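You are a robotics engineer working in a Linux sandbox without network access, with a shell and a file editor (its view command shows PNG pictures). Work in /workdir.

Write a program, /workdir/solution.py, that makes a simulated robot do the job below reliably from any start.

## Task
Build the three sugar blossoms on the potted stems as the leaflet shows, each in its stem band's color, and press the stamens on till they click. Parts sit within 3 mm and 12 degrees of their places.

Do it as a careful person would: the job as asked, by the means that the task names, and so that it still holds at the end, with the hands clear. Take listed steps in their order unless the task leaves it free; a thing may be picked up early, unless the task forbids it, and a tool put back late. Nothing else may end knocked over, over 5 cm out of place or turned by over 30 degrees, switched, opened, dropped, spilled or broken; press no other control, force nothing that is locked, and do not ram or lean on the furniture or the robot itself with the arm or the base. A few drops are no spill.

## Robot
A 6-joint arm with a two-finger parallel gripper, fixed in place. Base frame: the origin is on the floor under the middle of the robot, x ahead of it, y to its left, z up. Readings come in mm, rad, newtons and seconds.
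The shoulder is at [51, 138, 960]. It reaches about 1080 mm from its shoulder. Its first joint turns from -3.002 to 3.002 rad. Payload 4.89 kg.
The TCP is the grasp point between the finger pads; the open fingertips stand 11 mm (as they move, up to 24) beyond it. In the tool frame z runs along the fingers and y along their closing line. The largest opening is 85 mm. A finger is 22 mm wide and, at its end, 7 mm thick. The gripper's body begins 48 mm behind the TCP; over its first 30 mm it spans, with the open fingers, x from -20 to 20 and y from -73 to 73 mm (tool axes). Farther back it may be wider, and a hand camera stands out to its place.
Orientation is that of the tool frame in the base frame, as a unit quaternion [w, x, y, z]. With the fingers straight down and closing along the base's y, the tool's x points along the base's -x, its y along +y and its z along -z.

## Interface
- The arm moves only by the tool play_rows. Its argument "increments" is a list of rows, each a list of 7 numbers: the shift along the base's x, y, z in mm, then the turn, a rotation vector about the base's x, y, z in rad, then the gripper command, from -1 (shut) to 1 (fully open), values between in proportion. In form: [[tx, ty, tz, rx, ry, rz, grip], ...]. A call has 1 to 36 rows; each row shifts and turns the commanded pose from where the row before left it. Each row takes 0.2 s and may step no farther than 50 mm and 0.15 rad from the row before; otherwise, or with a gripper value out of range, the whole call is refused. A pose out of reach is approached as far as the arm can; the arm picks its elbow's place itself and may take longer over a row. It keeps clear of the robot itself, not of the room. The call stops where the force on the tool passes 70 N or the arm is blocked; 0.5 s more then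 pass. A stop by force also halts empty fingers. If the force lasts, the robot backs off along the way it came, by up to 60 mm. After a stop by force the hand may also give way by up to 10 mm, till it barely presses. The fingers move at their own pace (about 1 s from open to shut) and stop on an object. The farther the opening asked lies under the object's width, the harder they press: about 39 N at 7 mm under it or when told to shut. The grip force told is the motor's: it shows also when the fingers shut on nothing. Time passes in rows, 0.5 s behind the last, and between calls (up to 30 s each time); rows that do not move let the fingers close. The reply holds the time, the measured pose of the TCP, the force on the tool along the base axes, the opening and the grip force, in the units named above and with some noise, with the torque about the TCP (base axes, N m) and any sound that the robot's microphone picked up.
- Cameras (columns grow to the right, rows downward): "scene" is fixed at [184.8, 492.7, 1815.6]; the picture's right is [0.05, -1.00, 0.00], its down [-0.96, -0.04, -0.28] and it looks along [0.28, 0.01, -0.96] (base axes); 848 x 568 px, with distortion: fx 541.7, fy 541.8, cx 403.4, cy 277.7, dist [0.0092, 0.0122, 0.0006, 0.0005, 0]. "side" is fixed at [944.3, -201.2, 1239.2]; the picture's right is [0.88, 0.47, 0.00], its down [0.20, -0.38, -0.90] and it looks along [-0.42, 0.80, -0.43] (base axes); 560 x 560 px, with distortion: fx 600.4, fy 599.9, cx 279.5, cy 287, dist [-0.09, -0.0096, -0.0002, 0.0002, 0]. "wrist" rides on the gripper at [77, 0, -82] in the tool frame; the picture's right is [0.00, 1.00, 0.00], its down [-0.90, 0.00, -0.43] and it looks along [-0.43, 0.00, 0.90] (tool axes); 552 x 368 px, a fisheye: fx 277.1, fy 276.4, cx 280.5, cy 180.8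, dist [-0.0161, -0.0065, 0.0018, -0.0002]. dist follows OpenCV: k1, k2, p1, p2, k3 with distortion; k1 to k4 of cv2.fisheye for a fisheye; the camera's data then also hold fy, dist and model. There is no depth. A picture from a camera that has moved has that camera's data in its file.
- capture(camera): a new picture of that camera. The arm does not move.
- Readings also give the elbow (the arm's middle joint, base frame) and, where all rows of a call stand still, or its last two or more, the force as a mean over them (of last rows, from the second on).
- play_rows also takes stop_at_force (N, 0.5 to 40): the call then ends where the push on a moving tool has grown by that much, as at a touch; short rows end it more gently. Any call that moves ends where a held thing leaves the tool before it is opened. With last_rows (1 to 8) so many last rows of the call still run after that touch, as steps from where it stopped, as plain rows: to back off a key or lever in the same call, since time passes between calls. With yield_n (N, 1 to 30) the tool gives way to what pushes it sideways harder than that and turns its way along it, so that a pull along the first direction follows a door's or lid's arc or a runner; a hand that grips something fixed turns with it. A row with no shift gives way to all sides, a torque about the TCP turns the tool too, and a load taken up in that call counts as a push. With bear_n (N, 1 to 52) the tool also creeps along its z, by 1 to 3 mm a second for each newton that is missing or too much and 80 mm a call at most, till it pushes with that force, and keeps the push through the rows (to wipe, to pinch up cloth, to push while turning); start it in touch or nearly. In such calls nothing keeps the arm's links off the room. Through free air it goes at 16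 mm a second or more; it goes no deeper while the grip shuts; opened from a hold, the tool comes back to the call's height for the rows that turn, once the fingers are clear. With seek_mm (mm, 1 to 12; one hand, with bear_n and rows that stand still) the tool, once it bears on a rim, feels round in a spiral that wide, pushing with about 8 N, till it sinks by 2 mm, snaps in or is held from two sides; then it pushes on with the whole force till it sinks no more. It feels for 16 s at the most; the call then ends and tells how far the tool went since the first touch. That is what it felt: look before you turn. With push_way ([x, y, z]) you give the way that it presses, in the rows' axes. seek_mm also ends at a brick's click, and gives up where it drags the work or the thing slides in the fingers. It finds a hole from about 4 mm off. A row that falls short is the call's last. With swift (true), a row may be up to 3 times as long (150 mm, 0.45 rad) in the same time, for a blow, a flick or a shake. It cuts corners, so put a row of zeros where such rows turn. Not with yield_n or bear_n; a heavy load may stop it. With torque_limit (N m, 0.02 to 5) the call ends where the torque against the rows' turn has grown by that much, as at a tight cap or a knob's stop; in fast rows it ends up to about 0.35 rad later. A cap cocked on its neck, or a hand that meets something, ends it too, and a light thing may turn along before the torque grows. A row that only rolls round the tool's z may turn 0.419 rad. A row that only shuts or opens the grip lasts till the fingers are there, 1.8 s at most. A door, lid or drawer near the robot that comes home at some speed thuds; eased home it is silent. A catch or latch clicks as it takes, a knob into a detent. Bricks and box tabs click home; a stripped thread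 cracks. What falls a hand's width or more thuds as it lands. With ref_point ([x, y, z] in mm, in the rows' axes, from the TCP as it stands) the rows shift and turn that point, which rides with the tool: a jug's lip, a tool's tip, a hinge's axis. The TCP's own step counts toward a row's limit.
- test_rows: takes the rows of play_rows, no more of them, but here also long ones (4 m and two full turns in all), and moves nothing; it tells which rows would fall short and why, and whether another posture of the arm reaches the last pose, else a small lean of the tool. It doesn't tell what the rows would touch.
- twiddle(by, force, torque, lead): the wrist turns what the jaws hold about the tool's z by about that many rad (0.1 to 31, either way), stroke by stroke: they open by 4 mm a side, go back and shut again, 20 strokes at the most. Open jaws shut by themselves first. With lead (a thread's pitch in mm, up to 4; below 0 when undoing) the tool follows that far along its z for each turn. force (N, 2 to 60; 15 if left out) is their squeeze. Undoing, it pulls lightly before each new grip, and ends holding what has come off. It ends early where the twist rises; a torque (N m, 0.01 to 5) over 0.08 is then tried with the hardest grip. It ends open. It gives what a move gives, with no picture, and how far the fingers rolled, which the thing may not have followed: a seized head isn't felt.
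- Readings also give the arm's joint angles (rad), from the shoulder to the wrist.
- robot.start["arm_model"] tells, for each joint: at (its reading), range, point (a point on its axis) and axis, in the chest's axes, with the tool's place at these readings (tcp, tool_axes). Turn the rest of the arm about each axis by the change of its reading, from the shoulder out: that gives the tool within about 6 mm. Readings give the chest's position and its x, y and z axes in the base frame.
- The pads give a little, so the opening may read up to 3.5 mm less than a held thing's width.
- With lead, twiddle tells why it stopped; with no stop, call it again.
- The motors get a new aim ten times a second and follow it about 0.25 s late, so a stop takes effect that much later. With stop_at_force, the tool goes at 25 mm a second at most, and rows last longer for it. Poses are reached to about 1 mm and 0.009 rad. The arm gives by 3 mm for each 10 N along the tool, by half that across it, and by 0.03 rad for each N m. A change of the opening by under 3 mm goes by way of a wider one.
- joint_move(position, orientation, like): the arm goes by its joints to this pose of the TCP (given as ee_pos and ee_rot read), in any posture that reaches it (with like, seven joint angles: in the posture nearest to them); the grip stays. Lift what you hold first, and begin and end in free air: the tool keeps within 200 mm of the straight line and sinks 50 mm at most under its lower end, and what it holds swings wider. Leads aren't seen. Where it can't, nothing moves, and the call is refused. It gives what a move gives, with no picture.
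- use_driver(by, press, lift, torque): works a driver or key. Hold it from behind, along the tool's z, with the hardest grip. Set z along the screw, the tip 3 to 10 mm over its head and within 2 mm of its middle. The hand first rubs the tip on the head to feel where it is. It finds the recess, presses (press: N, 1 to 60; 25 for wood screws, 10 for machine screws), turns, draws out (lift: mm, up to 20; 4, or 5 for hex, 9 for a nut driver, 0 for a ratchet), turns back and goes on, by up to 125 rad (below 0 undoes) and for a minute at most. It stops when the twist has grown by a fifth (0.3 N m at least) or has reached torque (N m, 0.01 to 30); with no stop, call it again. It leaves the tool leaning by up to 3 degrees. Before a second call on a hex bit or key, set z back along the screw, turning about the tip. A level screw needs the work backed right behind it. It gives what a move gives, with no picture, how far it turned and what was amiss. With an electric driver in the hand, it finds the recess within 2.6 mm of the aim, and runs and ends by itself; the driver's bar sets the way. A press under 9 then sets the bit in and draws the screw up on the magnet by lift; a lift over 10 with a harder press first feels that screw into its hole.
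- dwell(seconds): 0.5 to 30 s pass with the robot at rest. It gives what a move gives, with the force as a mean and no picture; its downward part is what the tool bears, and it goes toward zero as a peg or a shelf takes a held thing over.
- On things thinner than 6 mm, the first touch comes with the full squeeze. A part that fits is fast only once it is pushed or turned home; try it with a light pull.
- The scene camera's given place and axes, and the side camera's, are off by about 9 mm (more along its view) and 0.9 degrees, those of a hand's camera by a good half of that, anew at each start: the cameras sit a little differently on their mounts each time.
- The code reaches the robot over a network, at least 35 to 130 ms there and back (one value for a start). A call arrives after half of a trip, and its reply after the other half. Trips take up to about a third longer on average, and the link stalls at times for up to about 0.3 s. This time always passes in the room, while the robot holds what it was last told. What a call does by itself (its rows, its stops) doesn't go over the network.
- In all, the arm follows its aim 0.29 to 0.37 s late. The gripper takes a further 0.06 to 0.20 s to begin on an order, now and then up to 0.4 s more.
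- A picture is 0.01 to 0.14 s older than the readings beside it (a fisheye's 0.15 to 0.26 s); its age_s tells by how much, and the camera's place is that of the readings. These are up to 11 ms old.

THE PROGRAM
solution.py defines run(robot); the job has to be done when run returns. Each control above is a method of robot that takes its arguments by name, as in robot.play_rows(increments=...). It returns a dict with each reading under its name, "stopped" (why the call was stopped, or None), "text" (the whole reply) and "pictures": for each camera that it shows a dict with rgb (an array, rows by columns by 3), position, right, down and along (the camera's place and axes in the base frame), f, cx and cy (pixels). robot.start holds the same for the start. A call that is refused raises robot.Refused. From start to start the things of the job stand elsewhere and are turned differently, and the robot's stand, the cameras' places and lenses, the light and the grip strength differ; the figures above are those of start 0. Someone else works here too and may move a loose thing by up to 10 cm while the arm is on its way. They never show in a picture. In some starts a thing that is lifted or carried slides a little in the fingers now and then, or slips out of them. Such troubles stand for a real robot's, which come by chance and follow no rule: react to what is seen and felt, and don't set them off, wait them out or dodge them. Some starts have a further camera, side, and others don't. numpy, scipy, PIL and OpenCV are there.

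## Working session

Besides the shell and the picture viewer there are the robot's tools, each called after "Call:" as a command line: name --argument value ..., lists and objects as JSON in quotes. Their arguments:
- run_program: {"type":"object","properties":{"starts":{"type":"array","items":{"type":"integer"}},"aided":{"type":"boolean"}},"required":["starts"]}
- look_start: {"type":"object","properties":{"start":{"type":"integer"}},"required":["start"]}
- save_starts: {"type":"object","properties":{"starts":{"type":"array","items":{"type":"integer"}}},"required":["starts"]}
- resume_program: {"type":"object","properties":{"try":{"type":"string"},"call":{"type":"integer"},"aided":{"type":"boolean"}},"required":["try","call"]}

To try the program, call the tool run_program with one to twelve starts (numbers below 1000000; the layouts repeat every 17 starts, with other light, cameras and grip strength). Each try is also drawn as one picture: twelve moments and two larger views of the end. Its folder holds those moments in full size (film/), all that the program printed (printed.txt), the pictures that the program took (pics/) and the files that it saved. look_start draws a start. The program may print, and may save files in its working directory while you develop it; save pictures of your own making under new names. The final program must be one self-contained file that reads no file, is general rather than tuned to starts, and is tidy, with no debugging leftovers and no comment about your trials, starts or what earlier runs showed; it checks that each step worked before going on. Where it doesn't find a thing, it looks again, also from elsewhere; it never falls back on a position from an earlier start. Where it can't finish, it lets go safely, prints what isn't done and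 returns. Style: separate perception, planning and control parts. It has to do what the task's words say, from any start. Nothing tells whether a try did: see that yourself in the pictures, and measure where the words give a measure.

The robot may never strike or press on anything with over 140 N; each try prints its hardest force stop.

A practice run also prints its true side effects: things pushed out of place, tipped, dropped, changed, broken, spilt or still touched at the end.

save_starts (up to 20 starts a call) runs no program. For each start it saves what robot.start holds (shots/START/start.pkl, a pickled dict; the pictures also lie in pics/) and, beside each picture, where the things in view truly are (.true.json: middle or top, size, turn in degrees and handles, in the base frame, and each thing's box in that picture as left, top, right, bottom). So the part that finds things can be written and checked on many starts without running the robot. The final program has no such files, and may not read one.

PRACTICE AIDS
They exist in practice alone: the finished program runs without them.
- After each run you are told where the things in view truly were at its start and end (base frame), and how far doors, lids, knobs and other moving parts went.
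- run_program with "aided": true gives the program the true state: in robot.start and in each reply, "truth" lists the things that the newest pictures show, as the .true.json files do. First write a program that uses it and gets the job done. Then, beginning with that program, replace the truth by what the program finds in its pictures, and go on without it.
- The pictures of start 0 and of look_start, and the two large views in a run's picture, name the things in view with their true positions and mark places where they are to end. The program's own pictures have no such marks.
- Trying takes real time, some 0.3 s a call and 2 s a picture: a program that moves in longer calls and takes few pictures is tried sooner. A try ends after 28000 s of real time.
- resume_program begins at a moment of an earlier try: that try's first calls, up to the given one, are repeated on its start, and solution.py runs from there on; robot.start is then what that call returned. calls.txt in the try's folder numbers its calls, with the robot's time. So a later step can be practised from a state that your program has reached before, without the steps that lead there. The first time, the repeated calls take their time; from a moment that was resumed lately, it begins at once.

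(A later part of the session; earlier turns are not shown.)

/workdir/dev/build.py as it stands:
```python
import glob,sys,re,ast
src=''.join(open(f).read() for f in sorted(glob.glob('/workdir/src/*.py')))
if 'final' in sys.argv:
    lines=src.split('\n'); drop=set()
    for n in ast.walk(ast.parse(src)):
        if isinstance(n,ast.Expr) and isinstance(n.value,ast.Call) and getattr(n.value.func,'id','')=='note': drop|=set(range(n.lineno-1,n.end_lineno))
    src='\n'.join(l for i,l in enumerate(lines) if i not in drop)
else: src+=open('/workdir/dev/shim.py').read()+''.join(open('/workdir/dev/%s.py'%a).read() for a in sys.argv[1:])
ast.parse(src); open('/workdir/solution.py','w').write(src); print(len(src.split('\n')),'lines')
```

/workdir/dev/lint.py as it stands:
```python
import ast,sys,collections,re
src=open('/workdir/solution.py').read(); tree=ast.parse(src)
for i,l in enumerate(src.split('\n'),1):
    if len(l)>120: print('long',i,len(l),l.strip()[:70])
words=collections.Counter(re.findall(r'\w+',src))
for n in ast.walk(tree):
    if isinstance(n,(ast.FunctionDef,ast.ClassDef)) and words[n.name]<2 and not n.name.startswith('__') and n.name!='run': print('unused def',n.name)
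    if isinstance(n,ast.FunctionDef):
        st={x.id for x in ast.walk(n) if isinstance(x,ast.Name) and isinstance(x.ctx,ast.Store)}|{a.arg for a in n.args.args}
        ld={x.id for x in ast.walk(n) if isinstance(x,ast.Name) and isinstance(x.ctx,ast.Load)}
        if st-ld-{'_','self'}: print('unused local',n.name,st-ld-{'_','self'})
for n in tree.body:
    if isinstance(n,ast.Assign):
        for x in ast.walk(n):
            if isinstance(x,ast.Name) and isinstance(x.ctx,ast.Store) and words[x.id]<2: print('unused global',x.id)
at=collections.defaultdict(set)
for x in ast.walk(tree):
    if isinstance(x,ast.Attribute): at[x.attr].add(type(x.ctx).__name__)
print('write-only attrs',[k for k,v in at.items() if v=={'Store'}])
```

Call:
run_program --starts '[225,226,227,228,229,230]' --aided true

```text
start 225: the program ran to its end; ended at 1459 s after 722 calls; force stops 0; side effects: none; picture: runs/027_start225/film.png
truly, at the start (base frame, mm): potted stems middle [471.0, 596.0, 851.0], turned -10.0 degrees; leaf pair middle [543.0, 435.0, 778.0], turned -34.0 degrees; calyx middle [479.0, 378.0, 781.0], turned -34.0 degrees; large petal ring middle [279.0, 776.0, 782.0], turned -48.0 degrees; small petal ring middle [276.0, 652.0, 782.0], turned -48.0 degrees; leaf pair middle [618.0, 385.0, 778.0], turned -34.0 degrees; calyx middle [516.0, 353.0, 781.0], turned -34.0 degrees; large petal ring middle [339.0, 710.0, 782.0], turned -48.0 degrees; small petal ring middle [155.0, 785.0, 782.0], turned -48.0 degrees; leaf pair middle [693.0, 335.0, 778.0], turned -34.0 degrees; calyx middle [553.0, 328.0, 781.0], turned -34.0 degrees; large petal ring middle [218.0, 843.0, 782.0], turned -48.0 degrees; small petal ring middle [215.0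, 718.0, 782.0], turned -48.0 degrees; stamen middle [590.0, 302.0, 784.0], turned 146.0 degrees; stamen middle [628.0, 278.0, 784.0], turned 146.0 degrees; stamen middle [665.0, 253.0, 784.0], turned 146.0 degrees
truly, at the end (base frame, mm): potted stems middle [471.0, 595.0, 851.0], turned -10.0 degrees; leaf pair middle [545.0, 579.0, 898.0], turned -10.0 degrees; calyx middle [546.0, 578.0, 907.0], turned -154.0 degrees; large petal ring middle [397.0, 604.0, 909.0], turned -83.0 degrees; small petal ring middle [523.0, 677.0, 757.0], turned -33.0 degrees; leaf pair middle [395.0, 604.0, 888.0], turned -9.0 degrees; calyx middle [396.0, 605.0, 897.0], turned -9.0 degrees; large petal ring middle [473.0, 611.0, 939.0], turned 134.0 degrees; small petal ring middle [473.0, 611.0, 945.0], turned -82.0 degrees; leaf pair middle [474.0, 611.0, 918.0], turned -8.0 degrees; calyx middle [474.0, 612.0, 927.0], turned -9.0 degrees; large petal ring middle [546.0, 579.0, 919.0], turned -83.0 degrees; small petal ring middle [544.0, 579.0, 925.0], turned -82.0 degrees; stamen middle [545.0, 579.0, 933.0], turned 176.0 degrees; stamen middle [628.0, 278.0, 784.0], turned 146.0 degrees; stamen middle [474.0, 611.0, 953.0], turned 173.0 degrees
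Trying again: the fingers missed the green calyx.
Trying again: the pink large ring has turned in the fingers.
Left for now: the fingers cannot get at the white small ring.
Left for now: the fingers cannot get at the white small ring.
Left for now: the fingers cannot get at the white small ring.
Left for now: the fingers cannot get at the white small ring.
The purple blossom is built.
The pink blossom is built.
Not done on the white stem: small ring, stamen.
real 1213 s, cpu 274 s, 207 pictures

start 226: the program ran to its end; ended at 1920 s after 943 calls; force stops 0; side effects: none; picture: runs/027_start226/film.png
truly, at the start (base frame, mm): potted stems middle [613.0, 706.0, 851.0], turned 109.0 degrees; leaf pair middle [737.0, 573.0, 778.0], turned -47.0 degrees; calyx middle [662.0, 533.0, 781.0], turned -47.0 degrees; large petal ring middle [404.0, 875.0, 782.0], turned -45.0 degrees; small petal ring middle [407.0, 751.0, 782.0], turned -45.0 degrees; leaf pair middle [799.0, 507.0, 778.0], turned -47.0 degrees; calyx middle [692.0, 500.0, 781.0], turned -47.0 degrees; large petal ring middle [468.0, 811.0, 782.0], turned -45.0 degrees; small petal ring middle [279.0, 878.0, 782.0], turned -45.0 degrees; leaf pair middle [860.0, 441.0, 778.0], turned -47.0 degrees; calyx middle [723.0, 467.0, 781.0], turned -47.0 degrees; large petal ring middle [340.0, 938.0, 782.0], turned -45.0 degrees; small petal ring middle [343.0, 814.0, 782.0], turned -45.0 degrees; stamen middle [753.0, 433.0, 784.0], turned 133.0 degrees; stamen middle [783.0, 400.0, 784.0], turned 133.0 degrees; stamen middle [814.0, 367.0, 784.0], turned 133.0 degrees
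truly, at the end (base frame, mm): potted stems middle [614.0, 739.0, 851.0], turned 108.0 degrees; leaf pair middle [594.0, 812.0, 898.0], turned -72.0 degrees; calyx middle [594.0, 811.0, 907.0], turned -179.0 degrees; large petal ring middle [642.0, 668.0, 909.0], turned -110.0 degrees; small petal ring middle [641.0, 668.0, 915.0], turned -38.0 degrees; leaf pair middle [642.0, 669.0, 888.0], turned 113.0 degrees; calyx middle [641.0, 669.0, 897.0], turned 44.0 degrees; large petal ring middle [600.0, 735.0, 939.0], turned -36.0 degrees; small petal ring middle [598.0, 734.0, 945.0], turned -39.0 degrees; leaf pair middle [598.0, 734.0, 918.0], turned 107.0 degrees; calyx middle [599.0, 736.0, 927.0], turned -35.0 degrees; large petal ring middle [595.0, 814.0, 919.0], turned -37.0 degrees; small petal ring middle [594.0, 813.0, 925.0], turned -34.0 degrees; stamen middle [594.0, 813.0, 933.0], turned -175.0 degrees; stamen middle [641.0, 668.0, 923.0], turned 134.0 degrees; stamen middle [598.0, 734.0, 953.0], turned -174.0 degrees
Trying again: the pot had to be pushed aside to get at the green calyx.
Trying again: the green calyx had to be drawn into the open.
Trying again: the green calyx had to be drawn into the open.
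Trying again: the green calyx had to be drawn into the open.
Trying again: the white large ring had to be drawn into the open.
The purple blossom is built.
The pink blossom is built.
The white blossom is built.
real 1330 s, cpu 170 s, 245 pictures

start 227: the program ran to its end; ended at 3672 s after 1800 calls; force stops 0; side effects: none; picture: runs/027_start227/film.png
truly, at the start (base frame, mm): potted stems middle [530.0, 706.0, 851.0], turned -121.0 degrees; leaf pair middle [648.0, 629.0, 778.0], turned -48.0 degrees; calyx middle [572.0, 590.0, 781.0], turned -48.0 degrees; large petal ring middle [363.0, 887.0, 782.0], turned -51.0 degrees; small petal ring middle [353.0, 764.0, 782.0], turned -51.0 degrees; leaf pair middle [709.0, 562.0, 778.0], turned -48.0 degrees; calyx middle [602.0, 556.0, 781.0], turned -48.0 degrees; large petal ring middle [419.0, 818.0, 782.0], turned -51.0 degrees; small petal ring middle [239.0, 903.0, 782.0], turned -51.0 degrees; leaf pair middle [769.0, 496.0, 778.0], turned -48.0 degrees; calyx middle [632.0, 523.0, 781.0], turned -48.0 degrees; large petal ring middle [306.0, 957.0, 782.0], turned -51.0 degrees; small petal ring middle [296.0, 833.0, 782.0], turned -51.0 degrees; stamen middle [662.0, 489.0, 784.0], turned 132.0 degrees; stamen middle [692.0, 456.0, 784.0], turned 132.0 degrees; stamen middle [723.0, 423.0, 784.0], turned 132.0 degrees
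truly, at the end (base frame, mm): potted stems middle [529.0, 709.0, 851.0], turned -119.0 degrees; leaf pair middle [488.0, 645.0, 898.0], turned -119.0 degrees; calyx middle [490.0, 644.0, 907.0], turned -119.0 degrees; large petal ring middle [362.0, 888.0, 782.0], turned -51.0 degrees; small petal ring middle [353.0, 764.0, 782.0], turned -51.0 degrees; leaf pair middle [562.0, 777.0, 888.0], turned 62.0 degrees; calyx middle [503.0, 730.0, 826.0], turned 126.0 degrees; large petal ring middle [543.0, 702.0, 939.0], turned -47.0 degrees; small petal ring middle [542.0, 701.0, 945.0], turned -119.0 degrees; leaf pair middle [542.0, 701.0, 918.0], turned 61.0 degrees; calyx middle [542.0, 702.0, 927.0], turned 26.0 degrees; large petal ring middle [489.0, 645.0, 919.0], turned -48.0 degrees; small petal ring middle [488.0, 644.0, 925.0], turned -48.0 degrees; stamen middle [489.0, 644.0, 933.0], turned 165.0 degrees; stamen middle [692.0, 456.0, 784.0], turned 133.0 degrees; stamen middle [541.0, 776.0, 756.0], turned 91.0 degrees
Left for now: the green calyx was not found.
Trying again: the green calyx has come loose in the fingers.
Left for now: the green calyx was not found.
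Trying again: the pot had to be pushed aside to get at the yellow stamen.
Trying again: the fingers missed the yellow stamen.
Trying again: the fingers missed the yellow stamen.
Left for now: the fingers cannot get at the yellow stamen.
Left for now: the yellow stamen was not found.
Left for now: the green calyx was not found.
Left for now: the green calyx was not found.
Left for now: the yellow stamen was not found.
DEV ABORT
real 2206 s, cpu 314 s, 579 pictures

start 228: the program ran to its end; ended at 1243 s after 691 calls; force stops 0; side effects: none; picture: runs/027_start228/film.png
truly, at the start (base frame, mm): potted stems middle [509.0, 693.0, 851.0], turned 47.0 degrees; leaf pair middle [569.0, 575.0, 778.0], turned -39.0 degrees; calyx middle [500.0, 524.0, 781.0], turned -39.0 degrees; large petal ring middle [317.0, 888.0, 782.0], turned -44.0 degrees; small petal ring middle [321.0, 764.0, 782.0], turned -44.0 degrees; leaf pair middle [639.0, 519.0, 778.0], turned -39.0 degrees; calyx middle [535.0, 496.0, 781.0], turned -39.0 degrees; large petal ring middle [381.0, 825.0, 782.0], turned -44.0 degrees; small petal ring middle [193.0, 889.0, 782.0], turned -44.0 degrees; leaf pair middle [710.0, 463.0, 778.0], turned -39.0 degrees; calyx middle [570.0, 468.0, 781.0], turned -39.0 degrees; large petal ring middle [252.0, 951.0, 782.0], turned -44.0 degrees; small petal ring middle [257.0, 826.0, 782.0], turned -44.0 degrees; stamen middle [605.0, 439.0, 784.0], turned 141.0 degrees; stamen middle [640.0, 411.0, 784.0], turned 141.0 degrees; stamen middle [675.0, 383.0, 784.0], turned 141.0 degrees
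truly, at the end (base frame, mm): potted stems middle [510.0, 693.0, 851.0], turned 48.0 degrees; leaf pair middle [564.0, 746.0, 898.0], turned -133.0 degrees; calyx middle [565.0, 746.0, 907.0], turned -95.0 degrees; large petal ring middle [462.0, 635.0, 909.0], turned -24.0 degrees; small petal ring middle [461.0, 633.0, 915.0], turned -24.0 degrees; leaf pair middle [462.0, 635.0, 888.0], turned 47.0 degrees; calyx middle [461.0, 635.0, 897.0], turned 47.0 degrees; large petal ring middle [498.0, 704.0, 939.0], turned -24.0 degrees; small petal ring middle [497.0, 704.0, 945.0], turned -97.0 degrees; leaf pair middle [498.0, 704.0, 918.0], turned 47.0 degrees; calyx middle [497.0, 703.0, 927.0], turned 119.0 degrees; large petal ring middle [565.0, 746.0, 919.0], turned -95.0 degrees; small petal ring middle [563.0, 746.0, 925.0], turned -94.0 degrees; stamen middle [564.0, 746.0, 933.0], turned -145.0 degrees; stamen middle [461.0, 634.0, 923.0], turned 177.0 degrees; stamen middle [498.0, 704.0, 953.0], turned 177.0 degrees
The purple blossom is built.
The pink blossom is built.
The white blossom is built.
real 953 s, cpu 116 s, 171 pictures

start 229: the program ran to its end; ended at 1265 s after 772 calls; force stops 0; side effects: none; picture: runs/027_start229/film.png
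truly, at the start (base frame, mm): potted stems middle [544.0, 577.0, 851.0], turned 125.0 degrees; leaf pair middle [633.0, 402.0, 778.0], turned -44.0 degrees; calyx middle [560.0, 358.0, 781.0], turned -44.0 degrees; large petal ring middle [272.0, 711.0, 782.0], turned -47.0 degrees; small petal ring middle [270.0, 587.0, 782.0], turned -47.0 degrees; leaf pair middle [698.0, 340.0, 778.0], turned -44.0 degrees; calyx middle [592.0, 327.0, 781.0], turned -44.0 degrees; large petal ring middle [333.0, 645.0, 782.0], turned -47.0 degrees; small petal ring middle [147.0, 719.0, 782.0], turned -47.0 degrees; leaf pair middle [763.0, 278.0, 778.0], turned -44.0 degrees; calyx middle [625.0, 296.0, 781.0], turned -44.0 degrees; large petal ring middle [210.0, 777.0, 782.0], turned -47.0 degrees; small petal ring middle [209.0, 653.0, 782.0], turned -47.0 degrees; stamen middle [656.0, 264.0, 784.0], turned 136.0 degrees; stamen middle [689.0, 232.0, 784.0], turned 136.0 degrees; stamen middle [721.0, 201.0, 784.0], turned 136.0 degrees
truly, at the end (base frame, mm): potted stems middle [545.0, 577.0, 851.0], turned 124.0 degrees; leaf pair middle [506.0, 642.0, 898.0], turned 123.0 degrees; calyx middle [505.0, 642.0, 907.0], turned 53.0 degrees; large petal ring middle [591.0, 516.0, 909.0], turned -91.0 degrees; small petal ring middle [589.0, 516.0, 915.0], turned -89.0 degrees; leaf pair middle [590.0, 516.0, 888.0], turned 124.0 degrees; calyx middle [590.0, 517.0, 897.0], turned -19.0 degrees; large petal ring middle [532.0, 568.0, 939.0], turned -92.0 degrees; small petal ring middle [530.0, 568.0, 945.0], turned -91.0 degrees; leaf pair middle [531.0, 568.0, 918.0], turned 124.0 degrees; calyx middle [532.0, 569.0, 927.0], turned -19.0 degrees; large petal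 ring middle [507.0, 642.0, 919.0], turned -92.0 degrees; small petal ring middle [505.0, 642.0, 925.0], turned -92.0 degrees; stamen middle [617.0, 554.0, 759.0], turned 174.0 degrees; stamen middle [590.0, 516.0, 923.0], turned 152.0 degrees; stamen middle [531.0, 568.0, 953.0], turned 150.0 degrees
Left for now: the fingers cannot get at the yellow stamen.
Left for now: the fingers cannot get at the yellow stamen.
Left for now: the fingers cannot get at the yellow stamen.
Left for now: the fingers cannot get at the yellow stamen.
Not done on the purple stem: stamen.
The pink blossom is built.
The white blossom is built.
real 1144 s, cpu 279 s, 215 pictures

start 230: the program ran to its end; ended at 1141 s after 649 calls; force stops 0; side effects: none; picture: runs/027_start230/film.png
truly, at the start (base frame, mm): potted stems middle [552.0, 602.0, 851.0], turned -149.0 degrees; leaf pair middle [666.0, 420.0, 778.0], turned -56.0 degrees; calyx middle [585.0, 393.0, 781.0], turned -56.0 degrees; large petal ring middle [342.0, 734.0, 782.0], turned -48.0 degrees; small petal ring middle [339.0, 610.0, 782.0], turned -48.0 degrees; leaf pair middle [716.0, 345.0, 778.0], turned -56.0 degrees; calyx middle [609.0, 355.0, 781.0], turned -56.0 degrees; large petal ring middle [402.0, 668.0, 782.0], turned -48.0 degrees; small petal ring middle [218.0, 743.0, 782.0], turned -48.0 degrees; leaf pair middle [765.0, 270.0, 778.0], turned -56.0 degrees; calyx middle [634.0, 318.0, 781.0], turned -56.0 degrees; large petal ring middle [281.0, 801.0, 782.0], turned -48.0 degrees; small petal ring middle [278.0, 677.0, 782.0], turned -48.0 degrees; stamen middle [658.0, 280.0, 784.0], turned 124.0 degrees; stamen middle [683.0, 242.0, 784.0], turned 124.0 degrees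; stamen middle [708.0, 205.0, 784.0], turned 124.0 degrees
truly, at the end (base frame, mm): potted stems middle [551.0, 603.0, 851.0], turned -148.0 degrees; leaf pair middle [484.0, 566.0, 898.0], turned -148.0 degrees; calyx middle [486.0, 567.0, 907.0], turned -77.0 degrees; large petal ring middle [614.0, 646.0, 909.0], turned -77.0 degrees; small petal ring middle [612.0, 646.0, 915.0], turned -78.0 degrees; leaf pair middle [613.0, 646.0, 888.0], turned 31.0 degrees; calyx middle [613.0, 647.0, 897.0], turned -4.0 degrees; large petal ring middle [560.0, 590.0, 939.0], turned -77.0 degrees; small petal ring middle [559.0, 589.0, 945.0], turned -77.0 degrees; leaf pair middle [559.0, 589.0, 918.0], turned 32.0 degrees; calyx middle [559.0, 590.0, 927.0], turned -3.0 degrees; large petal ring middle [485.0, 566.0, 919.0], turned -76.0 degrees; small petal ring middle [484.0, 566.0, 925.0], turned -76.0 degrees; stamen middle [484.0, 566.0, 933.0], turned 133.0 degrees; stamen middle [613.0, 646.0, 923.0], turned 135.0 degrees; stamen middle [559.0, 589.0, 953.0], turned -152.0 degrees
The purple blossom is built.
The pink blossom is built.
The white blossom is built.
real 891 s, cpu 70 s, 170 pictures
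```

```bash
cd /workdir; rm -rf /tmp/src_v8; cp -r src /tmp/src_v8; for r in runs/027_*; do echo $r; grep -E "INJECT|PUSHED|>> (Try|Left)|clearing|drag |lay " $r/notes.txt | cut -c1-170 | head -60; done
```

```text
runs/027_start225
123 t200 INJECT green calyx [10.04 83.19  0.  ]
125 t203 >> Trying again: the green calyx is not in the hand.
244 t453 >> Trying again: the fingers missed the green calyx.
422 t753 INJECT pink large ring [-64.14  73.88   0.  ]
424 t756 >> Trying again: the pink large ring is not in the hand.
460 t841 >> Trying again: the pink large ring has turned in the fingers.
462 t844 lay pink large ring yaw 60.00 pitch 30.00 tilt 20.95 [411.6  474.48 780.57]
554 t1031 INJECT white small ring [-77.79  55.65   0.  ]
556 t1034 >> Trying again: the white small ring is not in the hand.
579 t1083 drag cost inf [-31.18  18.     0.  ]
579 t1083 clearing 0 None
579 t1083 >> Left for now: the fingers cannot get at the white small ring.
623 t1191 drag cost inf [-31.18  18.     0.  ]
623 t1191 clearing 0 None
623 t1191 >> Left for now: the fingers cannot get at the white small ring.
705 t1358 drag cost inf [-31.18  18.     0.  ]
705 t1358 clearing 0 None
705 t1358 >> Left for now: the fingers cannot get at the white small ring.
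721 t1427 drag cost inf [-31.18  18.     0.  ]
721 t1427 clearing 0 None
721 t1427 >> Left for now: the fingers cannot get at the white small ring.
runs/027_start226
122 t199 INJECT green calyx [74.8  42.72  0.  ]
124 t202 >> Trying again: the green calyx is not in the hand.
172 t297 drag cost inf [31.18 18.    0.  ]
172 t297 clearing 4 (array([7.99360578e-15, 3.60000000e+01, 0.00000000e+00]), np.float64(-59.999999999999986))
189 t362 PUSHED [ 0. 36.  0.] [-0.02 33.67 -0.11] -0.03 [-0.02 33.67 -0.11]
189 t362 >> Trying again: the pot had to be pushed aside to get at the green calyx.
208 t405 drag cost 12.87 [25.46 25.46  0.  ]
208 t405 drag green calyx yaw -79.64 pitch -60.00
217 t451 >> Trying again: the green calyx had to be drawn into the open.
256 t556 lay green calyx yaw -45.00 pitch -48.00 tilt 2.07 [595.01 570.28 775.99]
357 t750 INJECT green calyx [76.82 62.14  0.  ]
359 t754 >> Trying again: the green calyx is not in the hand.
382 t800 drag cost 12.83 [ -0. -36.   0.]
382 t800 drag green calyx yaw -51.37 pitch -60.00
390 t844 >> Trying again: the green calyx had to be drawn into the open.
414 t898 drag cost 4.34 [-18.   -31.18   0.  ]
414 t898 drag green calyx yaw -250.46 pitch 30.00
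421 t933 >> Trying again: the green calyx had to be drawn into the open.
456 t1019 lay green calyx yaw -30.00 pitch -60.00 tilt 99.42 [601.11 569.84 782.11]
494 t1137 lay green calyx yaw -195.00 pitch -60.00 tilt 4.30 [565.91 584.65 772.99]
596 t1337 INJECT white large ring [37.77 80.34  0.  ]
598 t1340 >> Trying again: the white large ring is not in the hand.
617 t1375 drag cost 15.33 [  9.32 -34.77   0.  ]
617 t1375 drag white large ring yaw -81.46 pitch -60.00
626 t1425 >> Trying again: the white large ring had to be drawn into the open.
663 t1529 >> Trying again: the white large ring is not in the hand.
runs/027_start227
157 t229 INJECT green calyx [32.33 92.2   0.  ]
159 t232 >> Trying again: the green calyx is not in the hand.
221 t363 >> Trying again: the green calyx is not in the hand.
374 t659 >> Left for now: the green calyx was not found.
386 t678 >> Trying again: the green calyx has come loose in the fingers.
389 t684 lay green calyx yaw -30.00 pitch 0.00 tilt 0.83 [406.56 716.43 775.84]
597 t1107 >> Left for now: the green calyx was not found.
710 t1251 INJECT pink small ring [65.11 38.76  0.  ]
712 t1254 >> Trying again: the pink small ring is not in the hand.
747 t1350 lay pink small ring yaw 0.00 pitch 18.00 tilt 2.22 [411.62 705.34 777.12]
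845 t1529 INJECT yellow stamen [-71.6   56.68   0.  ]
847 t1532 >> Trying again: the yellow stamen is not in the hand.
908 t1635 drag cost inf [ 9.32 34.77  0.  ]
908 t1635 clearing 3 (array([-60.62177826,  35.        ,   0.        ]), np.float64(30.000000000000004))
923 t1690 PUSHED [-60.62  35.     0.  ] [-58.62  34.     0.01] 0.97 [-58.62  34.     0.01]
923 t1690 >> Trying again: the pot had to be pushed aside to get at the yellow stamen.
976 t1828 >> Trying again: the fingers missed the yellow stamen.
1002 t1912 >> Trying again: the fingers missed the yellow stamen.
1054 t2021 drag cost inf [34.77  9.32  0.  ]
1054 t2021 clearing 2 None
1054 t2021 >> Left for now: the fingers cannot get at the yellow stamen.
1069 t2078 PUSHED [ 58.62 -34.    -0.01] [ 57.22 -31.31   0.15] 1.04 [-1.39  2.68  0.16]
1258 t2502 >> Left for now: the yellow stamen was not found.
1443 t2898 >> Left for now: the green calyx was not found.
1593 t3208 >> Left for now: the green calyx was not found.
1793 t3663 >> Left for now: the yellow stamen was not found.
runs/027_start228
192 t286 INJECT green calyx [72.72 46.42  0.  ]
194 t289 >> Trying again: the green calyx is not in the hand.
232 t389 lay green calyx yaw 0.00 pitch 6.00 tilt 1.94 [355.69 687.94 778.9 ]
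268 t494 lay green calyx yaw -165.00 pitch -60.00 tilt 19.16 [350.08 683.18 772.73]
529 t901 INJECT yellow stamen [-73.17  39.05   0.  ]
531 t904 >> Trying again: the yellow stamen is not in the hand.
561 t1007 lay yellow stamen yaw -165.00 pitch -60.00 tilt 0.52 [354.82 684.12 781.24]
runs/027_start229
421 t577 INJECT yellow stamen [68.46 28.12  0.  ]
423 t580 >> Trying again: the yellow stamen is not in the hand.
478 t675 drag cost inf [ 25.46 -25.46   0.  ]
478 t675 clearing 0 None
478 t675 >> Left for now: the fingers cannot get at the yellow stamen.
627 t927 drag cost inf [ 25.46 -25.46   0.  ]
627 t927 clearing 0 None
627 t927 >> Left for now: the fingers cannot get at the yellow stamen.
686 t1059 drag cost inf [ 25.46 -25.46   0.  ]
686 t1059 clearing 0 None
686 t1059 >> Left for now: the fingers cannot get at the yellow stamen.
771 t1234 drag cost inf [ 25.46 -25.46   0.  ]
771 t1234 clearing 0 None
771 t1234 >> Left for now: the fingers cannot get at the yellow stamen.
runs/027_start230
476 t714 INJECT yellow stamen [79.35 57.8   0.  ]
478 t717 >> Trying again: the yellow stamen is not in the hand.
517 t797 >> Trying again: the yellow stamen is not in the hand.
551 t883 lay yellow stamen yaw 60.00 pitch 30.00 tilt 90.08 [514.56 440.7  778.03]
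589 t1004 lay yellow stamen yaw 45.00 pitch 30.00 tilt 10.11 [505.89 433.61 782.65]
```

```bash
cd /workdir; python dev/build.py final; python dev/lint.py; grep -n "note(" solution.py | head
```

```text
2281 lines
write-only attrs []
```

Call:
run_program --starts '[301,302,303,304,305,306,307,308]'

```text
start 301: the program ran to its end; ended at 702 s after 495 calls; force stops 0; side effects: none; picture: runs/028_start301/film.png
truly, at the start (base frame, mm): potted stems middle [705.0, 566.0, 851.0], turned -164.0 degrees; leaf pair middle [823.0, 403.0, 778.0], turned -41.0 degrees; calyx middle [752.0, 355.0, 781.0], turned -41.0 degrees; large petal ring middle [473.0, 751.0, 782.0], turned -56.0 degrees; small petal ring middle [451.0, 629.0, 782.0], turned -56.0 degrees; leaf pair middle [892.0, 344.0, 778.0], turned -41.0 degrees; calyx middle [786.0, 326.0, 781.0], turned -41.0 degrees; large petal ring middle [523.0, 676.0, 782.0], turned -56.0 degrees; small petal ring middle [352.0, 779.0, 782.0], turned -56.0 degrees; leaf pair middle [960.0, 285.0, 778.0], turned -41.0 degrees; calyx middle [820.0, 296.0, 781.0], turned -41.0 degrees; large petal ring middle [423.0, 826.0, 782.0], turned -56.0 degrees; small petal ring middle [401.0, 704.0, 782.0], turned -56.0 degrees; stamen middle [854.0, 266.0, 784.0], turned 139.0 degrees; stamen middle [888.0, 236.0, 784.0], turned 139.0 degrees; stamen middle [922.0, 207.0, 784.0], turned 139.0 degrees
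truly, at the end (base frame, mm): potted stems middle [704.0, 566.0, 851.0], turned -164.0 degrees; leaf pair middle [630.0, 549.0, 898.0], turned 16.0 degrees; calyx middle [631.0, 550.0, 907.0], turned -21.0 degrees; large petal ring middle [778.0, 591.0, 909.0], turned -92.0 degrees; small petal ring middle [776.0, 591.0, 915.0], turned -92.0 degrees; leaf pair middle [776.0, 591.0, 888.0], turned 16.0 degrees; calyx middle [777.0, 592.0, 897.0], turned -20.0 degrees; large petal ring middle [710.0, 551.0, 939.0], turned -93.0 degrees; small petal ring middle [708.0, 551.0, 945.0], turned -92.0 degrees; leaf pair middle [709.0, 550.0, 918.0], turned 16.0 degrees; calyx middle [709.0, 552.0, 927.0], turned -20.0 degrees; large petal ring middle [632.0, 549.0, 919.0], turned -92.0 degrees; small petal ring middle [629.0, 549.0, 925.0], turned -94.0 degrees; stamen middle [630.0, 549.0, 933.0], turned 175.0 degrees; stamen middle [776.0, 591.0, 923.0], turned 169.0 degrees; stamen middle [709.0, 551.0, 953.0], turned 174.0 degrees
The green leaf pair is on the purple stem.
The green leaf pair is on the white stem.
The green leaf pair is on the pink stem.
The green calyx is on the purple stem.
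The green calyx is on the white stem.
The green calyx is on the pink stem.
The purple large ring is on the purple stem.
The white large ring is on the white stem.
The pink large ring is on the pink stem.
The purple small ring is on the purple stem.
The white small ring is on the white stem.
The pink small ring is on the pink stem.
The yellow stamen is on the purple stem.
The yellow stamen is on the white stem.
The yellow stamen is on the pink stem.
The purple blossom is built.
The pink blossom is built.
The white blossom is built.

start 302: the program ran to its end; ended at 723 s after 502 calls; force stops 0; side effects: none; picture: runs/028_start302/film.png
truly, at the start (base frame, mm): potted stems middle [580.0, 679.0, 851.0], turned -109.0 degrees; leaf pair middle [684.0, 490.0, 778.0], turned -39.0 degrees; calyx middle [614.0, 440.0, 781.0], turned -39.0 degrees; large petal ring middle [366.0, 872.0, 782.0], turned -44.0 degrees; small petal ring middle [372.0, 747.0, 782.0], turned -44.0 degrees; leaf pair middle [754.0, 434.0, 778.0], turned -39.0 degrees; calyx middle [649.0, 412.0, 781.0], turned -39.0 degrees; large petal ring middle [431.0, 809.0, 782.0], turned -44.0 degrees; small petal ring middle [241.0, 871.0, 782.0], turned -44.0 degrees; leaf pair middle [824.0, 377.0, 778.0], turned -39.0 degrees; calyx middle [684.0, 384.0, 781.0], turned -39.0 degrees; large petal ring middle [301.0, 934.0, 782.0], turned -44.0 degrees; small petal ring middle [307.0, 809.0, 782.0], turned -44.0 degrees; stamen middle [719.0, 354.0, 784.0], turned 141.0 degrees; stamen middle [754.0, 326.0, 784.0], turned 141.0 degrees; stamen middle [789.0, 298.0, 784.0], turned 141.0 degrees
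truly, at the end (base frame, mm): potted stems middle [579.0, 680.0, 851.0], turned -109.0 degrees; leaf pair middle [551.0, 610.0, 898.0], turned 72.0 degrees; calyx middle [550.0, 611.0, 907.0], turned 33.0 degrees; large petal ring middle [602.0, 754.0, 909.0], turned -36.0 degrees; small petal ring middle [600.0, 753.0, 915.0], turned -34.0 degrees; leaf pair middle [600.0, 753.0, 888.0], turned -108.0 degrees; calyx middle [600.0, 754.0, 897.0], turned 35.0 degrees; large petal ring middle [595.0, 675.0, 939.0], turned -37.0 degrees; small petal ring middle [594.0, 674.0, 945.0], turned -39.0 degrees; leaf pair middle [594.0, 674.0, 918.0], turned 71.0 degrees; calyx middle [595.0, 675.0, 927.0], turned -37.0 degrees; large petal ring middle [551.0, 611.0, 919.0], turned -38.0 degrees; small petal ring middle [550.0, 609.0, 925.0], turned -37.0 degrees; stamen middle [550.0, 610.0, 933.0], turned 176.0 degrees; stamen middle [601.0, 753.0, 923.0], turned 177.0 degrees; stamen middle [594.0, 675.0, 953.0], turned 175.0 degrees
The green leaf pair is on the purple stem.
The green leaf pair is on the white stem.
The green leaf pair is on the pink stem.
The green calyx is on the purple stem.
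The green calyx is on the white stem.
The green calyx is on the pink stem.
The purple large ring is on the purple stem.
The white large ring is on the white stem.
The pink large ring is on the pink stem.
The purple small ring is on the purple stem.
The white small ring is on the white stem.
The pink small ring is on the pink stem.
The yellow stamen is on the purple stem.
The yellow stamen is on the white stem.
The yellow stamen is on the pink stem.
The purple blossom is built.
The pink blossom is built.
The white blossom is built.

start 303: the program ran to its end; ended at 659 s after 462 calls; force stops 0; side effects: none; picture: runs/028_start303/film.png
truly, at the start (base frame, mm): potted stems middle [590.0, 660.0, 851.0], turned 32.0 degrees; leaf pair middle [723.0, 461.0, 778.0], turned -40.0 degrees; calyx middle [653.0, 412.0, 781.0], turned -40.0 degrees; large petal ring middle [419.0, 814.0, 782.0], turned -60.0 degrees; small petal ring middle [390.0, 693.0, 782.0], turned -60.0 degrees; leaf pair middle [792.0, 404.0, 778.0], turned -40.0 degrees; calyx middle [687.0, 383.0, 781.0], turned -40.0 degrees; large petal ring middle [464.0, 736.0, 782.0], turned -60.0 degrees; small petal ring middle [300.0, 849.0, 782.0], turned -60.0 degrees; leaf pair middle [861.0, 346.0, 778.0], turned -40.0 degrees; calyx middle [722.0, 354.0, 781.0], turned -40.0 degrees; large petal ring middle [374.0, 892.0, 782.0], turned -60.0 degrees; small petal ring middle [345.0, 771.0, 782.0], turned -60.0 degrees; stamen middle [755.0, 325.0, 784.0], turned 140.0 degrees; stamen middle [790.0, 296.0, 784.0], turned 140.0 degrees; stamen middle [825.0, 267.0, 784.0], turned 140.0 degrees
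truly, at the end (base frame, mm): potted stems middle [590.0, 660.0, 851.0], turned 32.0 degrees; leaf pair middle [656.0, 697.0, 898.0], turned 32.0 degrees; calyx middle [656.0, 698.0, 907.0], turned 32.0 degrees; large petal ring middle [529.0, 617.0, 909.0], turned -40.0 degrees; small petal ring middle [527.0, 615.0, 915.0], turned -40.0 degrees; leaf pair middle [527.0, 616.0, 888.0], turned 32.0 degrees; calyx middle [527.0, 617.0, 897.0], turned 32.0 degrees; large petal ring middle [582.0, 674.0, 939.0], turned -40.0 degrees; small petal ring middle [581.0, 674.0, 945.0], turned -112.0 degrees; leaf pair middle [582.0, 674.0, 918.0], turned 32.0 degrees; calyx middle [581.0, 675.0, 927.0], turned 32.0 degrees; large petal ring middle [657.0, 696.0, 919.0], turned -112.0 degrees; small petal ring middle [655.0, 697.0, 925.0], turned -110.0 degrees; stamen middle [656.0, 697.0, 933.0], turned 161.0 degrees; stamen middle [528.0, 616.0, 923.0], turned 160.0 degrees; stamen middle [581.0, 674.0, 953.0], turned 161.0 degrees
The green leaf pair is on the purple stem.
The green leaf pair is on the white stem.
The green leaf pair is on the pink stem.
The green calyx is on the purple stem.
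The green calyx is on the white stem.
The green calyx is on the pink stem.
The purple large ring is on the purple stem.
The white large ring is on the white stem.
The pink large ring is on the pink stem.
The purple small ring is on the purple stem.
The white small ring is on the white stem.
The pink small ring is on the pink stem.
The yellow stamen is on the purple stem.
The yellow stamen is on the white stem.
The yellow stamen is on the pink stem.
The purple blossom is built.
The pink blossom is built.
The white blossom is built.

start 304: the program ran to its end; ended at 660 s after 483 calls; force stops 0; side effects: none; picture: runs/028_start304/film.png
truly, at the start (base frame, mm): potted stems middle [566.0, 654.0, 851.0], turned 19.0 degrees; leaf pair middle [630.0, 471.0, 778.0], turned -42.0 degrees; calyx middle [558.0, 425.0, 781.0], turned -42.0 degrees; large petal ring middle [376.0, 821.0, 782.0], turned -47.0 degrees; small petal ring middle [374.0, 697.0, 782.0], turned -47.0 degrees; leaf pair middle [697.0, 411.0, 778.0], turned -42.0 degrees; calyx middle [592.0, 395.0, 781.0], turned -42.0 degrees; large petal ring middle [437.0, 755.0, 782.0], turned -47.0 degrees; small petal ring middle [252.0, 828.0, 782.0], turned -47.0 degrees; leaf pair middle [764.0, 351.0, 778.0], turned -42.0 degrees; calyx middle [625.0, 365.0, 781.0], turned -42.0 degrees; large petal ring middle [314.0, 887.0, 782.0], turned -47.0 degrees; small petal ring middle [313.0, 762.0, 782.0], turned -47.0 degrees; stamen middle [658.0, 334.0, 784.0], turned 138.0 degrees; stamen middle [691.0, 304.0, 784.0], turned 138.0 degrees; stamen middle [725.0, 274.0, 784.0], turned 138.0 degrees
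truly, at the end (base frame, mm): potted stems middle [566.0, 653.0, 851.0], turned 20.0 degrees; leaf pair middle [638.0, 675.0, 898.0], turned 19.0 degrees; calyx middle [638.0, 676.0, 907.0], turned 19.0 degrees; large petal ring middle [497.0, 625.0, 909.0], turned -53.0 degrees; small petal ring middle [495.0, 624.0, 915.0], turned -53.0 degrees; leaf pair middle [496.0, 624.0, 888.0], turned 20.0 degrees; calyx middle [496.0, 626.0, 897.0], turned 20.0 degrees; large petal ring middle [561.0, 669.0, 939.0], turned -53.0 degrees; small petal ring middle [560.0, 668.0, 945.0], turned -55.0 degrees; leaf pair middle [561.0, 669.0, 918.0], turned 19.0 degrees; calyx middle [560.0, 670.0, 927.0], turned 19.0 degrees; large petal ring middle [640.0, 676.0, 919.0], turned -53.0 degrees; small petal ring middle [638.0, 675.0, 925.0], turned -53.0 degrees; stamen middle [639.0, 675.0, 933.0], turned 148.0 degrees; stamen middle [496.0, 624.0, 923.0], turned 151.0 degrees; stamen middle [561.0, 668.0, 953.0], turned 151.0 degrees
The green leaf pair is on the purple stem.
The green leaf pair is on the white stem.
The green leaf pair is on the pink stem.
The green calyx is on the purple stem.
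The green calyx is on the white stem.
The green calyx is on the pink stem.
The purple large ring is on the purple stem.
The white large ring is on the white stem.
The pink large ring is on the pink stem.
The purple small ring is on the purple stem.
The white small ring is on the white stem.
The pink small ring is on the pink stem.
The yellow stamen is on the purple stem.
The yellow stamen is on the white stem.
The yellow stamen is on the pink stem.
The purple blossom is built.
The pink blossom is built.
The white blossom is built.

start 305: the program ran to its end; ended at 699 s after 501 calls; force stops 0; side effects: none; picture: runs/028_start305/film.png
truly, at the start (base frame, mm): potted stems middle [523.0, 550.0, 851.0], turned 76.0 degrees; leaf pair middle [639.0, 427.0, 778.0], turned -46.0 degrees; calyx middle [563.0, 386.0, 781.0], turned -46.0 degrees; large petal ring middle [257.0, 741.0, 782.0], turned -35.0 degrees; small petal ring middle [281.0, 619.0, 782.0], turned -35.0 degrees; leaf pair middle [701.0, 362.0, 778.0], turned -46.0 degrees; calyx middle [595.0, 353.0, 781.0], turned -46.0 degrees; large petal ring middle [330.0, 690.0, 782.0], turned -35.0 degrees; small petal ring middle [134.0, 723.0, 782.0], turned -35.0 degrees; leaf pair middle [763.0, 297.0, 778.0], turned -46.0 degrees; calyx middle [626.0, 321.0, 781.0], turned -46.0 degrees; large petal ring middle [183.0, 793.0, 782.0], turned -35.0 degrees; small petal ring middle [207.0, 671.0, 782.0], turned -35.0 degrees; stamen middle [656.0, 287.0, 784.0], turned 134.0 degrees; stamen middle [687.0, 255.0, 784.0], turned 134.0 degrees; stamen middle [718.0, 222.0, 784.0], turned 134.0 degrees
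truly, at the end (base frame, mm): potted stems middle [523.0, 551.0, 851.0], turned 75.0 degrees; leaf pair middle [546.0, 623.0, 898.0], turned 75.0 degrees; calyx middle [546.0, 625.0, 907.0], turned 3.0 degrees; large petal ring middle [508.0, 477.0, 909.0], turned -68.0 degrees; small petal ring middle [507.0, 476.0, 915.0], turned -68.0 degrees; leaf pair middle [507.0, 477.0, 888.0], turned 76.0 degrees; calyx middle [507.0, 477.0, 897.0], turned 4.0 degrees; large petal ring middle [508.0, 555.0, 939.0], turned -68.0 degrees; small petal ring middle [506.0, 555.0, 945.0], turned -67.0 degrees; leaf pair middle [508.0, 555.0, 918.0], turned 75.0 degrees; calyx middle [507.0, 556.0, 927.0], turned 3.0 degrees; large petal ring middle [547.0, 623.0, 919.0], turned -69.0 degrees; small petal ring middle [545.0, 623.0, 925.0], turned -66.0 degrees; stamen middle [546.0, 623.0, 933.0], turned 155.0 degrees; stamen middle [507.0, 476.0, 923.0], turned 154.0 degrees; stamen middle [507.0, 555.0, 953.0], turned 153.0 degrees
The green leaf pair is on the purple stem.
The green leaf pair is on the white stem.
The green leaf pair is on the pink stem.
The green calyx is on the purple stem.
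The green calyx is on the white stem.
The green calyx is on the pink stem.
The purple large ring is on the purple stem.
The white large ring is on the white stem.
The pink large ring is on the pink stem.
The purple small ring is on the purple stem.
The white small ring is on the white stem.
The pink small ring is on the pink stem.
The yellow stamen is on the purple stem.
The yellow stamen is on the white stem.
The yellow stamen is on the pink stem.
The purple blossom is built.
The pink blossom is built.
The white blossom is built.

start 306: the program ran to its end; ended at 717 s after 490 calls; force stops 0; side effects: none; picture: runs/028_start306/film.png
truly, at the start (base frame, mm): potted stems middle [557.0, 562.0, 851.0], turned -114.0 degrees; leaf pair middle [684.0, 427.0, 778.0], turned -41.0 degrees; calyx middle [613.0, 379.0, 781.0], turned -41.0 degrees; large petal ring middle [321.0, 802.0, 782.0], turned -44.0 degrees; small petal ring middle [327.0, 678.0, 782.0], turned -44.0 degrees; leaf pair middle [753.0, 369.0, 778.0], turned -41.0 degrees; calyx middle [648.0, 350.0, 781.0], turned -41.0 degrees; large petal ring middle [386.0, 740.0, 782.0], turned -44.0 degrees; small petal ring middle [197.0, 802.0, 782.0], turned -44.0 degrees; leaf pair middle [821.0, 310.0, 778.0], turned -41.0 degrees; calyx middle [682.0, 321.0, 781.0], turned -41.0 degrees; large petal ring middle [256.0, 864.0, 782.0], turned -44.0 degrees; small petal ring middle [262.0, 740.0, 782.0], turned -44.0 degrees; stamen middle [715.0, 290.0, 784.0], turned 139.0 degrees; stamen middle [749.0, 261.0, 784.0], turned 139.0 degrees; stamen middle [783.0, 232.0, 784.0], turned 139.0 degrees
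truly, at the end (base frame, mm): potted stems middle [556.0, 562.0, 851.0], turned -114.0 degrees; leaf pair middle [522.0, 494.0, 898.0], turned 67.0 degrees; calyx middle [522.0, 495.0, 907.0], turned 28.0 degrees; large petal ring middle [583.0, 634.0, 909.0], turned -41.0 degrees; small petal ring middle [582.0, 633.0, 915.0], turned -41.0 degrees; leaf pair middle [583.0, 633.0, 888.0], turned 67.0 degrees; calyx middle [582.0, 634.0, 897.0], turned 31.0 degrees; large petal ring middle [572.0, 556.0, 939.0], turned -43.0 degrees; small petal ring middle [571.0, 555.0, 945.0], turned -43.0 degrees; leaf pair middle [571.0, 556.0, 918.0], turned 67.0 degrees; calyx middle [570.0, 556.0, 927.0], turned 30.0 degrees; large petal ring middle [523.0, 495.0, 919.0], turned -41.0 degrees; small petal ring middle [522.0, 494.0, 925.0], turned -42.0 degrees; stamen middle [522.0, 494.0, 933.0], turned 173.0 degrees; stamen middle [583.0, 633.0, 923.0], turned 173.0 degrees; stamen middle [571.0, 556.0, 953.0], turned 174.0 degrees
The green leaf pair is on the purple stem.
The green leaf pair is on the white stem.
The green leaf pair is on the pink stem.
The green calyx is on the purple stem.
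The green calyx is on the white stem.
The green calyx is on the pink stem.
The purple large ring is on the purple stem.
The white large ring is on the white stem.
The pink large ring is on the pink stem.
The purple small ring is on the purple stem.
The white small ring is on the white stem.
The pink small ring is on the pink stem.
The yellow stamen is on the purple stem.
The yellow stamen is on the white stem.
The yellow stamen is on the pink stem.
The purple blossom is built.
The pink blossom is built.
The white blossom is built.

start 307: the program ran to its end; ended at 713 s after 495 calls; force stops 0; side effects: none; picture: runs/028_start307/film.png
truly, at the start (base frame, mm): potted stems middle [480.0, 554.0, 851.0], turned 34.0 degrees; leaf pair middle [651.0, 367.0, 778.0], turned -55.0 degrees; calyx middle [570.0, 338.0, 781.0], turned -55.0 degrees; large petal ring middle [283.0, 701.0, 782.0], turned -47.0 degrees; small petal ring middle [281.0, 577.0, 782.0], turned -47.0 degrees; leaf pair middle [702.0, 293.0, 778.0], turned -55.0 degrees; calyx middle [596.0, 301.0, 781.0], turned -55.0 degrees; large petal ring middle [344.0, 635.0, 782.0], turned -47.0 degrees; small petal ring middle [159.0, 710.0, 782.0], turned -47.0 degrees; leaf pair middle [754.0, 219.0, 778.0], turned -55.0 degrees; calyx middle [622.0, 264.0, 781.0], turned -55.0 degrees; large petal ring middle [222.0, 768.0, 782.0], turned -47.0 degrees; small petal ring middle [220.0, 643.0, 782.0], turned -47.0 degrees; stamen middle [646.0, 226.0, 784.0], turned 125.0 degrees; stamen middle [672.0, 189.0, 784.0], turned 125.0 degrees; stamen middle [698.0, 153.0, 784.0], turned 125.0 degrees
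truly, at the end (base frame, mm): potted stems middle [479.0, 554.0, 851.0], turned 34.0 degrees; leaf pair middle [544.0, 593.0, 898.0], turned 34.0 degrees; calyx middle [544.0, 594.0, 907.0], turned 34.0 degrees; large petal ring middle [419.0, 510.0, 909.0], turned -38.0 degrees; small petal ring middle [418.0, 508.0, 915.0], turned -39.0 degrees; leaf pair middle [419.0, 509.0, 888.0], turned 34.0 degrees; calyx middle [418.0, 510.0, 897.0], turned 30.0 degrees; large petal ring middle [472.0, 568.0, 939.0], turned -38.0 degrees; small petal ring middle [470.0, 568.0, 945.0], turned -111.0 degrees; leaf pair middle [470.0, 567.0, 918.0], turned 34.0 degrees; calyx middle [471.0, 569.0, 927.0], turned -38.0 degrees; large petal ring middle [546.0, 593.0, 919.0], turned -108.0 degrees; small petal ring middle [544.0, 592.0, 925.0], turned -38.0 degrees; stamen middle [545.0, 593.0, 933.0], turned 163.0 degrees; stamen middle [418.0, 509.0, 923.0], turned 166.0 degrees; stamen middle [470.0, 567.0, 953.0], turned 164.0 degrees
The green leaf pair is on the purple stem.
The green leaf pair is on the white stem.
The green leaf pair is on the pink stem.
The green calyx is on the purple stem.
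The green calyx is on the white stem.
The green calyx is on the pink stem.
The purple large ring is on the purple stem.
The white large ring is on the white stem.
The pink large ring is on the pink stem.
The purple small ring is on the purple stem.
The white small ring is on the white stem.
The pink small ring is on the pink stem.
The yellow stamen is on the purple stem.
The yellow stamen is on the white stem.
The yellow stamen is on the pink stem.
The purple blossom is built.
The pink blossom is built.
The white blossom is built.

start 308: the program ran to its end; ended at 734 s after 510 calls; force stops 0; side effects: none; picture: runs/028_start308/film.png
truly, at the start (base frame, mm): potted stems middle [533.0, 680.0, 851.0], turned 130.0 degrees; leaf pair middle [587.0, 475.0, 778.0], turned -34.0 degrees; calyx middle [522.0, 419.0, 781.0], turned -34.0 degrees; large petal ring middle [290.0, 815.0, 782.0], turned -41.0 degrees; small petal ring middle [300.0, 691.0, 782.0], turned -41.0 degrees; leaf pair middle [661.0, 425.0, 778.0], turned -34.0 degrees; calyx middle [559.0, 394.0, 781.0], turned -34.0 degrees; large petal ring middle [357.0, 755.0, 782.0], turned -41.0 degrees; small petal ring middle [165.0, 810.0, 782.0], turned -41.0 degrees; leaf pair middle [736.0, 376.0, 778.0], turned -34.0 degrees; calyx middle [597.0, 369.0, 781.0], turned -34.0 degrees; large petal ring middle [222.0, 874.0, 782.0], turned -41.0 degrees; small petal ring middle [233.0, 751.0, 782.0], turned -41.0 degrees; stamen middle [634.0, 343.0, 784.0], turned 146.0 degrees; stamen middle [671.0, 318.0, 784.0], turned 146.0 degrees; stamen middle [708.0, 293.0, 784.0], turned 146.0 degrees
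truly, at the end (base frame, mm): potted stems middle [532.0, 680.0, 851.0], turned 130.0 degrees; leaf pair middle [487.0, 740.0, 898.0], turned 130.0 degrees; calyx middle [486.0, 742.0, 907.0], turned 57.0 degrees; large petal ring middle [585.0, 623.0, 909.0], turned -87.0 degrees; small petal ring middle [583.0, 624.0, 915.0], turned -85.0 degrees; leaf pair middle [583.0, 623.0, 888.0], turned 130.0 degrees; calyx middle [584.0, 625.0, 897.0], turned -14.0 degrees; large petal ring middle [521.0, 669.0, 939.0], turned -87.0 degrees; small petal ring middle [519.0, 669.0, 945.0], turned -87.0 degrees; leaf pair middle [520.0, 670.0, 918.0], turned 129.0 degrees; calyx middle [520.0, 671.0, 927.0], turned -16.0 degrees; large petal ring middle [488.0, 741.0, 919.0], turned -87.0 degrees; small petal ring middle [486.0, 741.0, 925.0], turned -87.0 degrees; stamen middle [487.0, 741.0, 933.0], turned 158.0 degrees; stamen middle [584.0, 624.0, 923.0], turned 157.0 degrees; stamen middle [520.0, 670.0, 953.0], turned 156.0 degrees
The green leaf pair is on the purple stem.
The green leaf pair is on the white stem.
The green leaf pair is on the pink stem.
The green calyx is on the purple stem.
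The green calyx is on the white stem.
Trying again: the green calyx met the spindle's tip.
The green calyx is on the pink stem.
The purple large ring is on the purple stem.
The white large ring is on the white stem.
The pink large ring is on the pink stem.
The purple small ring is on the purple stem.
The white small ring is on the white stem.
The pink small ring is on the pink stem.
The yellow stamen is on the purple stem.
The yellow stamen is on the white stem.
The yellow stamen is on the pink stem.
The purple blossom is built.
The pink blossom is built.
The white blossom is built.
```

```bash
cd /workdir; cp solution.py dev/solution_v8_final.txt; cat dev/final_err.py; ls runs/028_start301; python dev/final_err.py runs/028_* 2>&1 | tail -12
```

```text
exec(open('/workdir/dev/lib.py').read())
# paste-free check of the end state of aided runs: newest truth of everything near the stems
for name in sys.argv[1:]:
    R=Run(name); seen={}
    for i in R.captures():
        T=R.truth(i); p=[t for t in T if t['name']=='potted stems']
        if not p: continue
        P=upright((*p[0]['centre'][:2],750),p[0]['yaw'])
        for t in T:
            k=KINDS.get(t['name'])
            for s in range(3) if k else ():
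                c=carry(P,COLLARS[s]+(0,0,k.seat+CENTRE[k][2]))
                if np.linalg.norm((t['centre']-c)[:2])<9 and abs(t['centre'][2]-c[2])<8: seen[s,k.name]=(t['centre'][2]-c[2],wrap(t['yaw']-p[0]['yaw'],k.period)*(k is not STAMEN))
    a=np.abs(list(seen.values())); print(name,len(seen),'max dz %.1f max spin %.0f'%tuple(a.max(0)))
calls.txt
film
film.png
pics
printed.txt
solution.py
Traceback (most recent call last):
  File "/workdir/dev/final_err.py", line 4, in <module>
    R=Run(name); seen={}
  File "<string>", line 38, in __init__
FileNotFoundError: [Errno 2] No such file or directory: '/workdir/runs/runs/028_start301/log.pkl'
```

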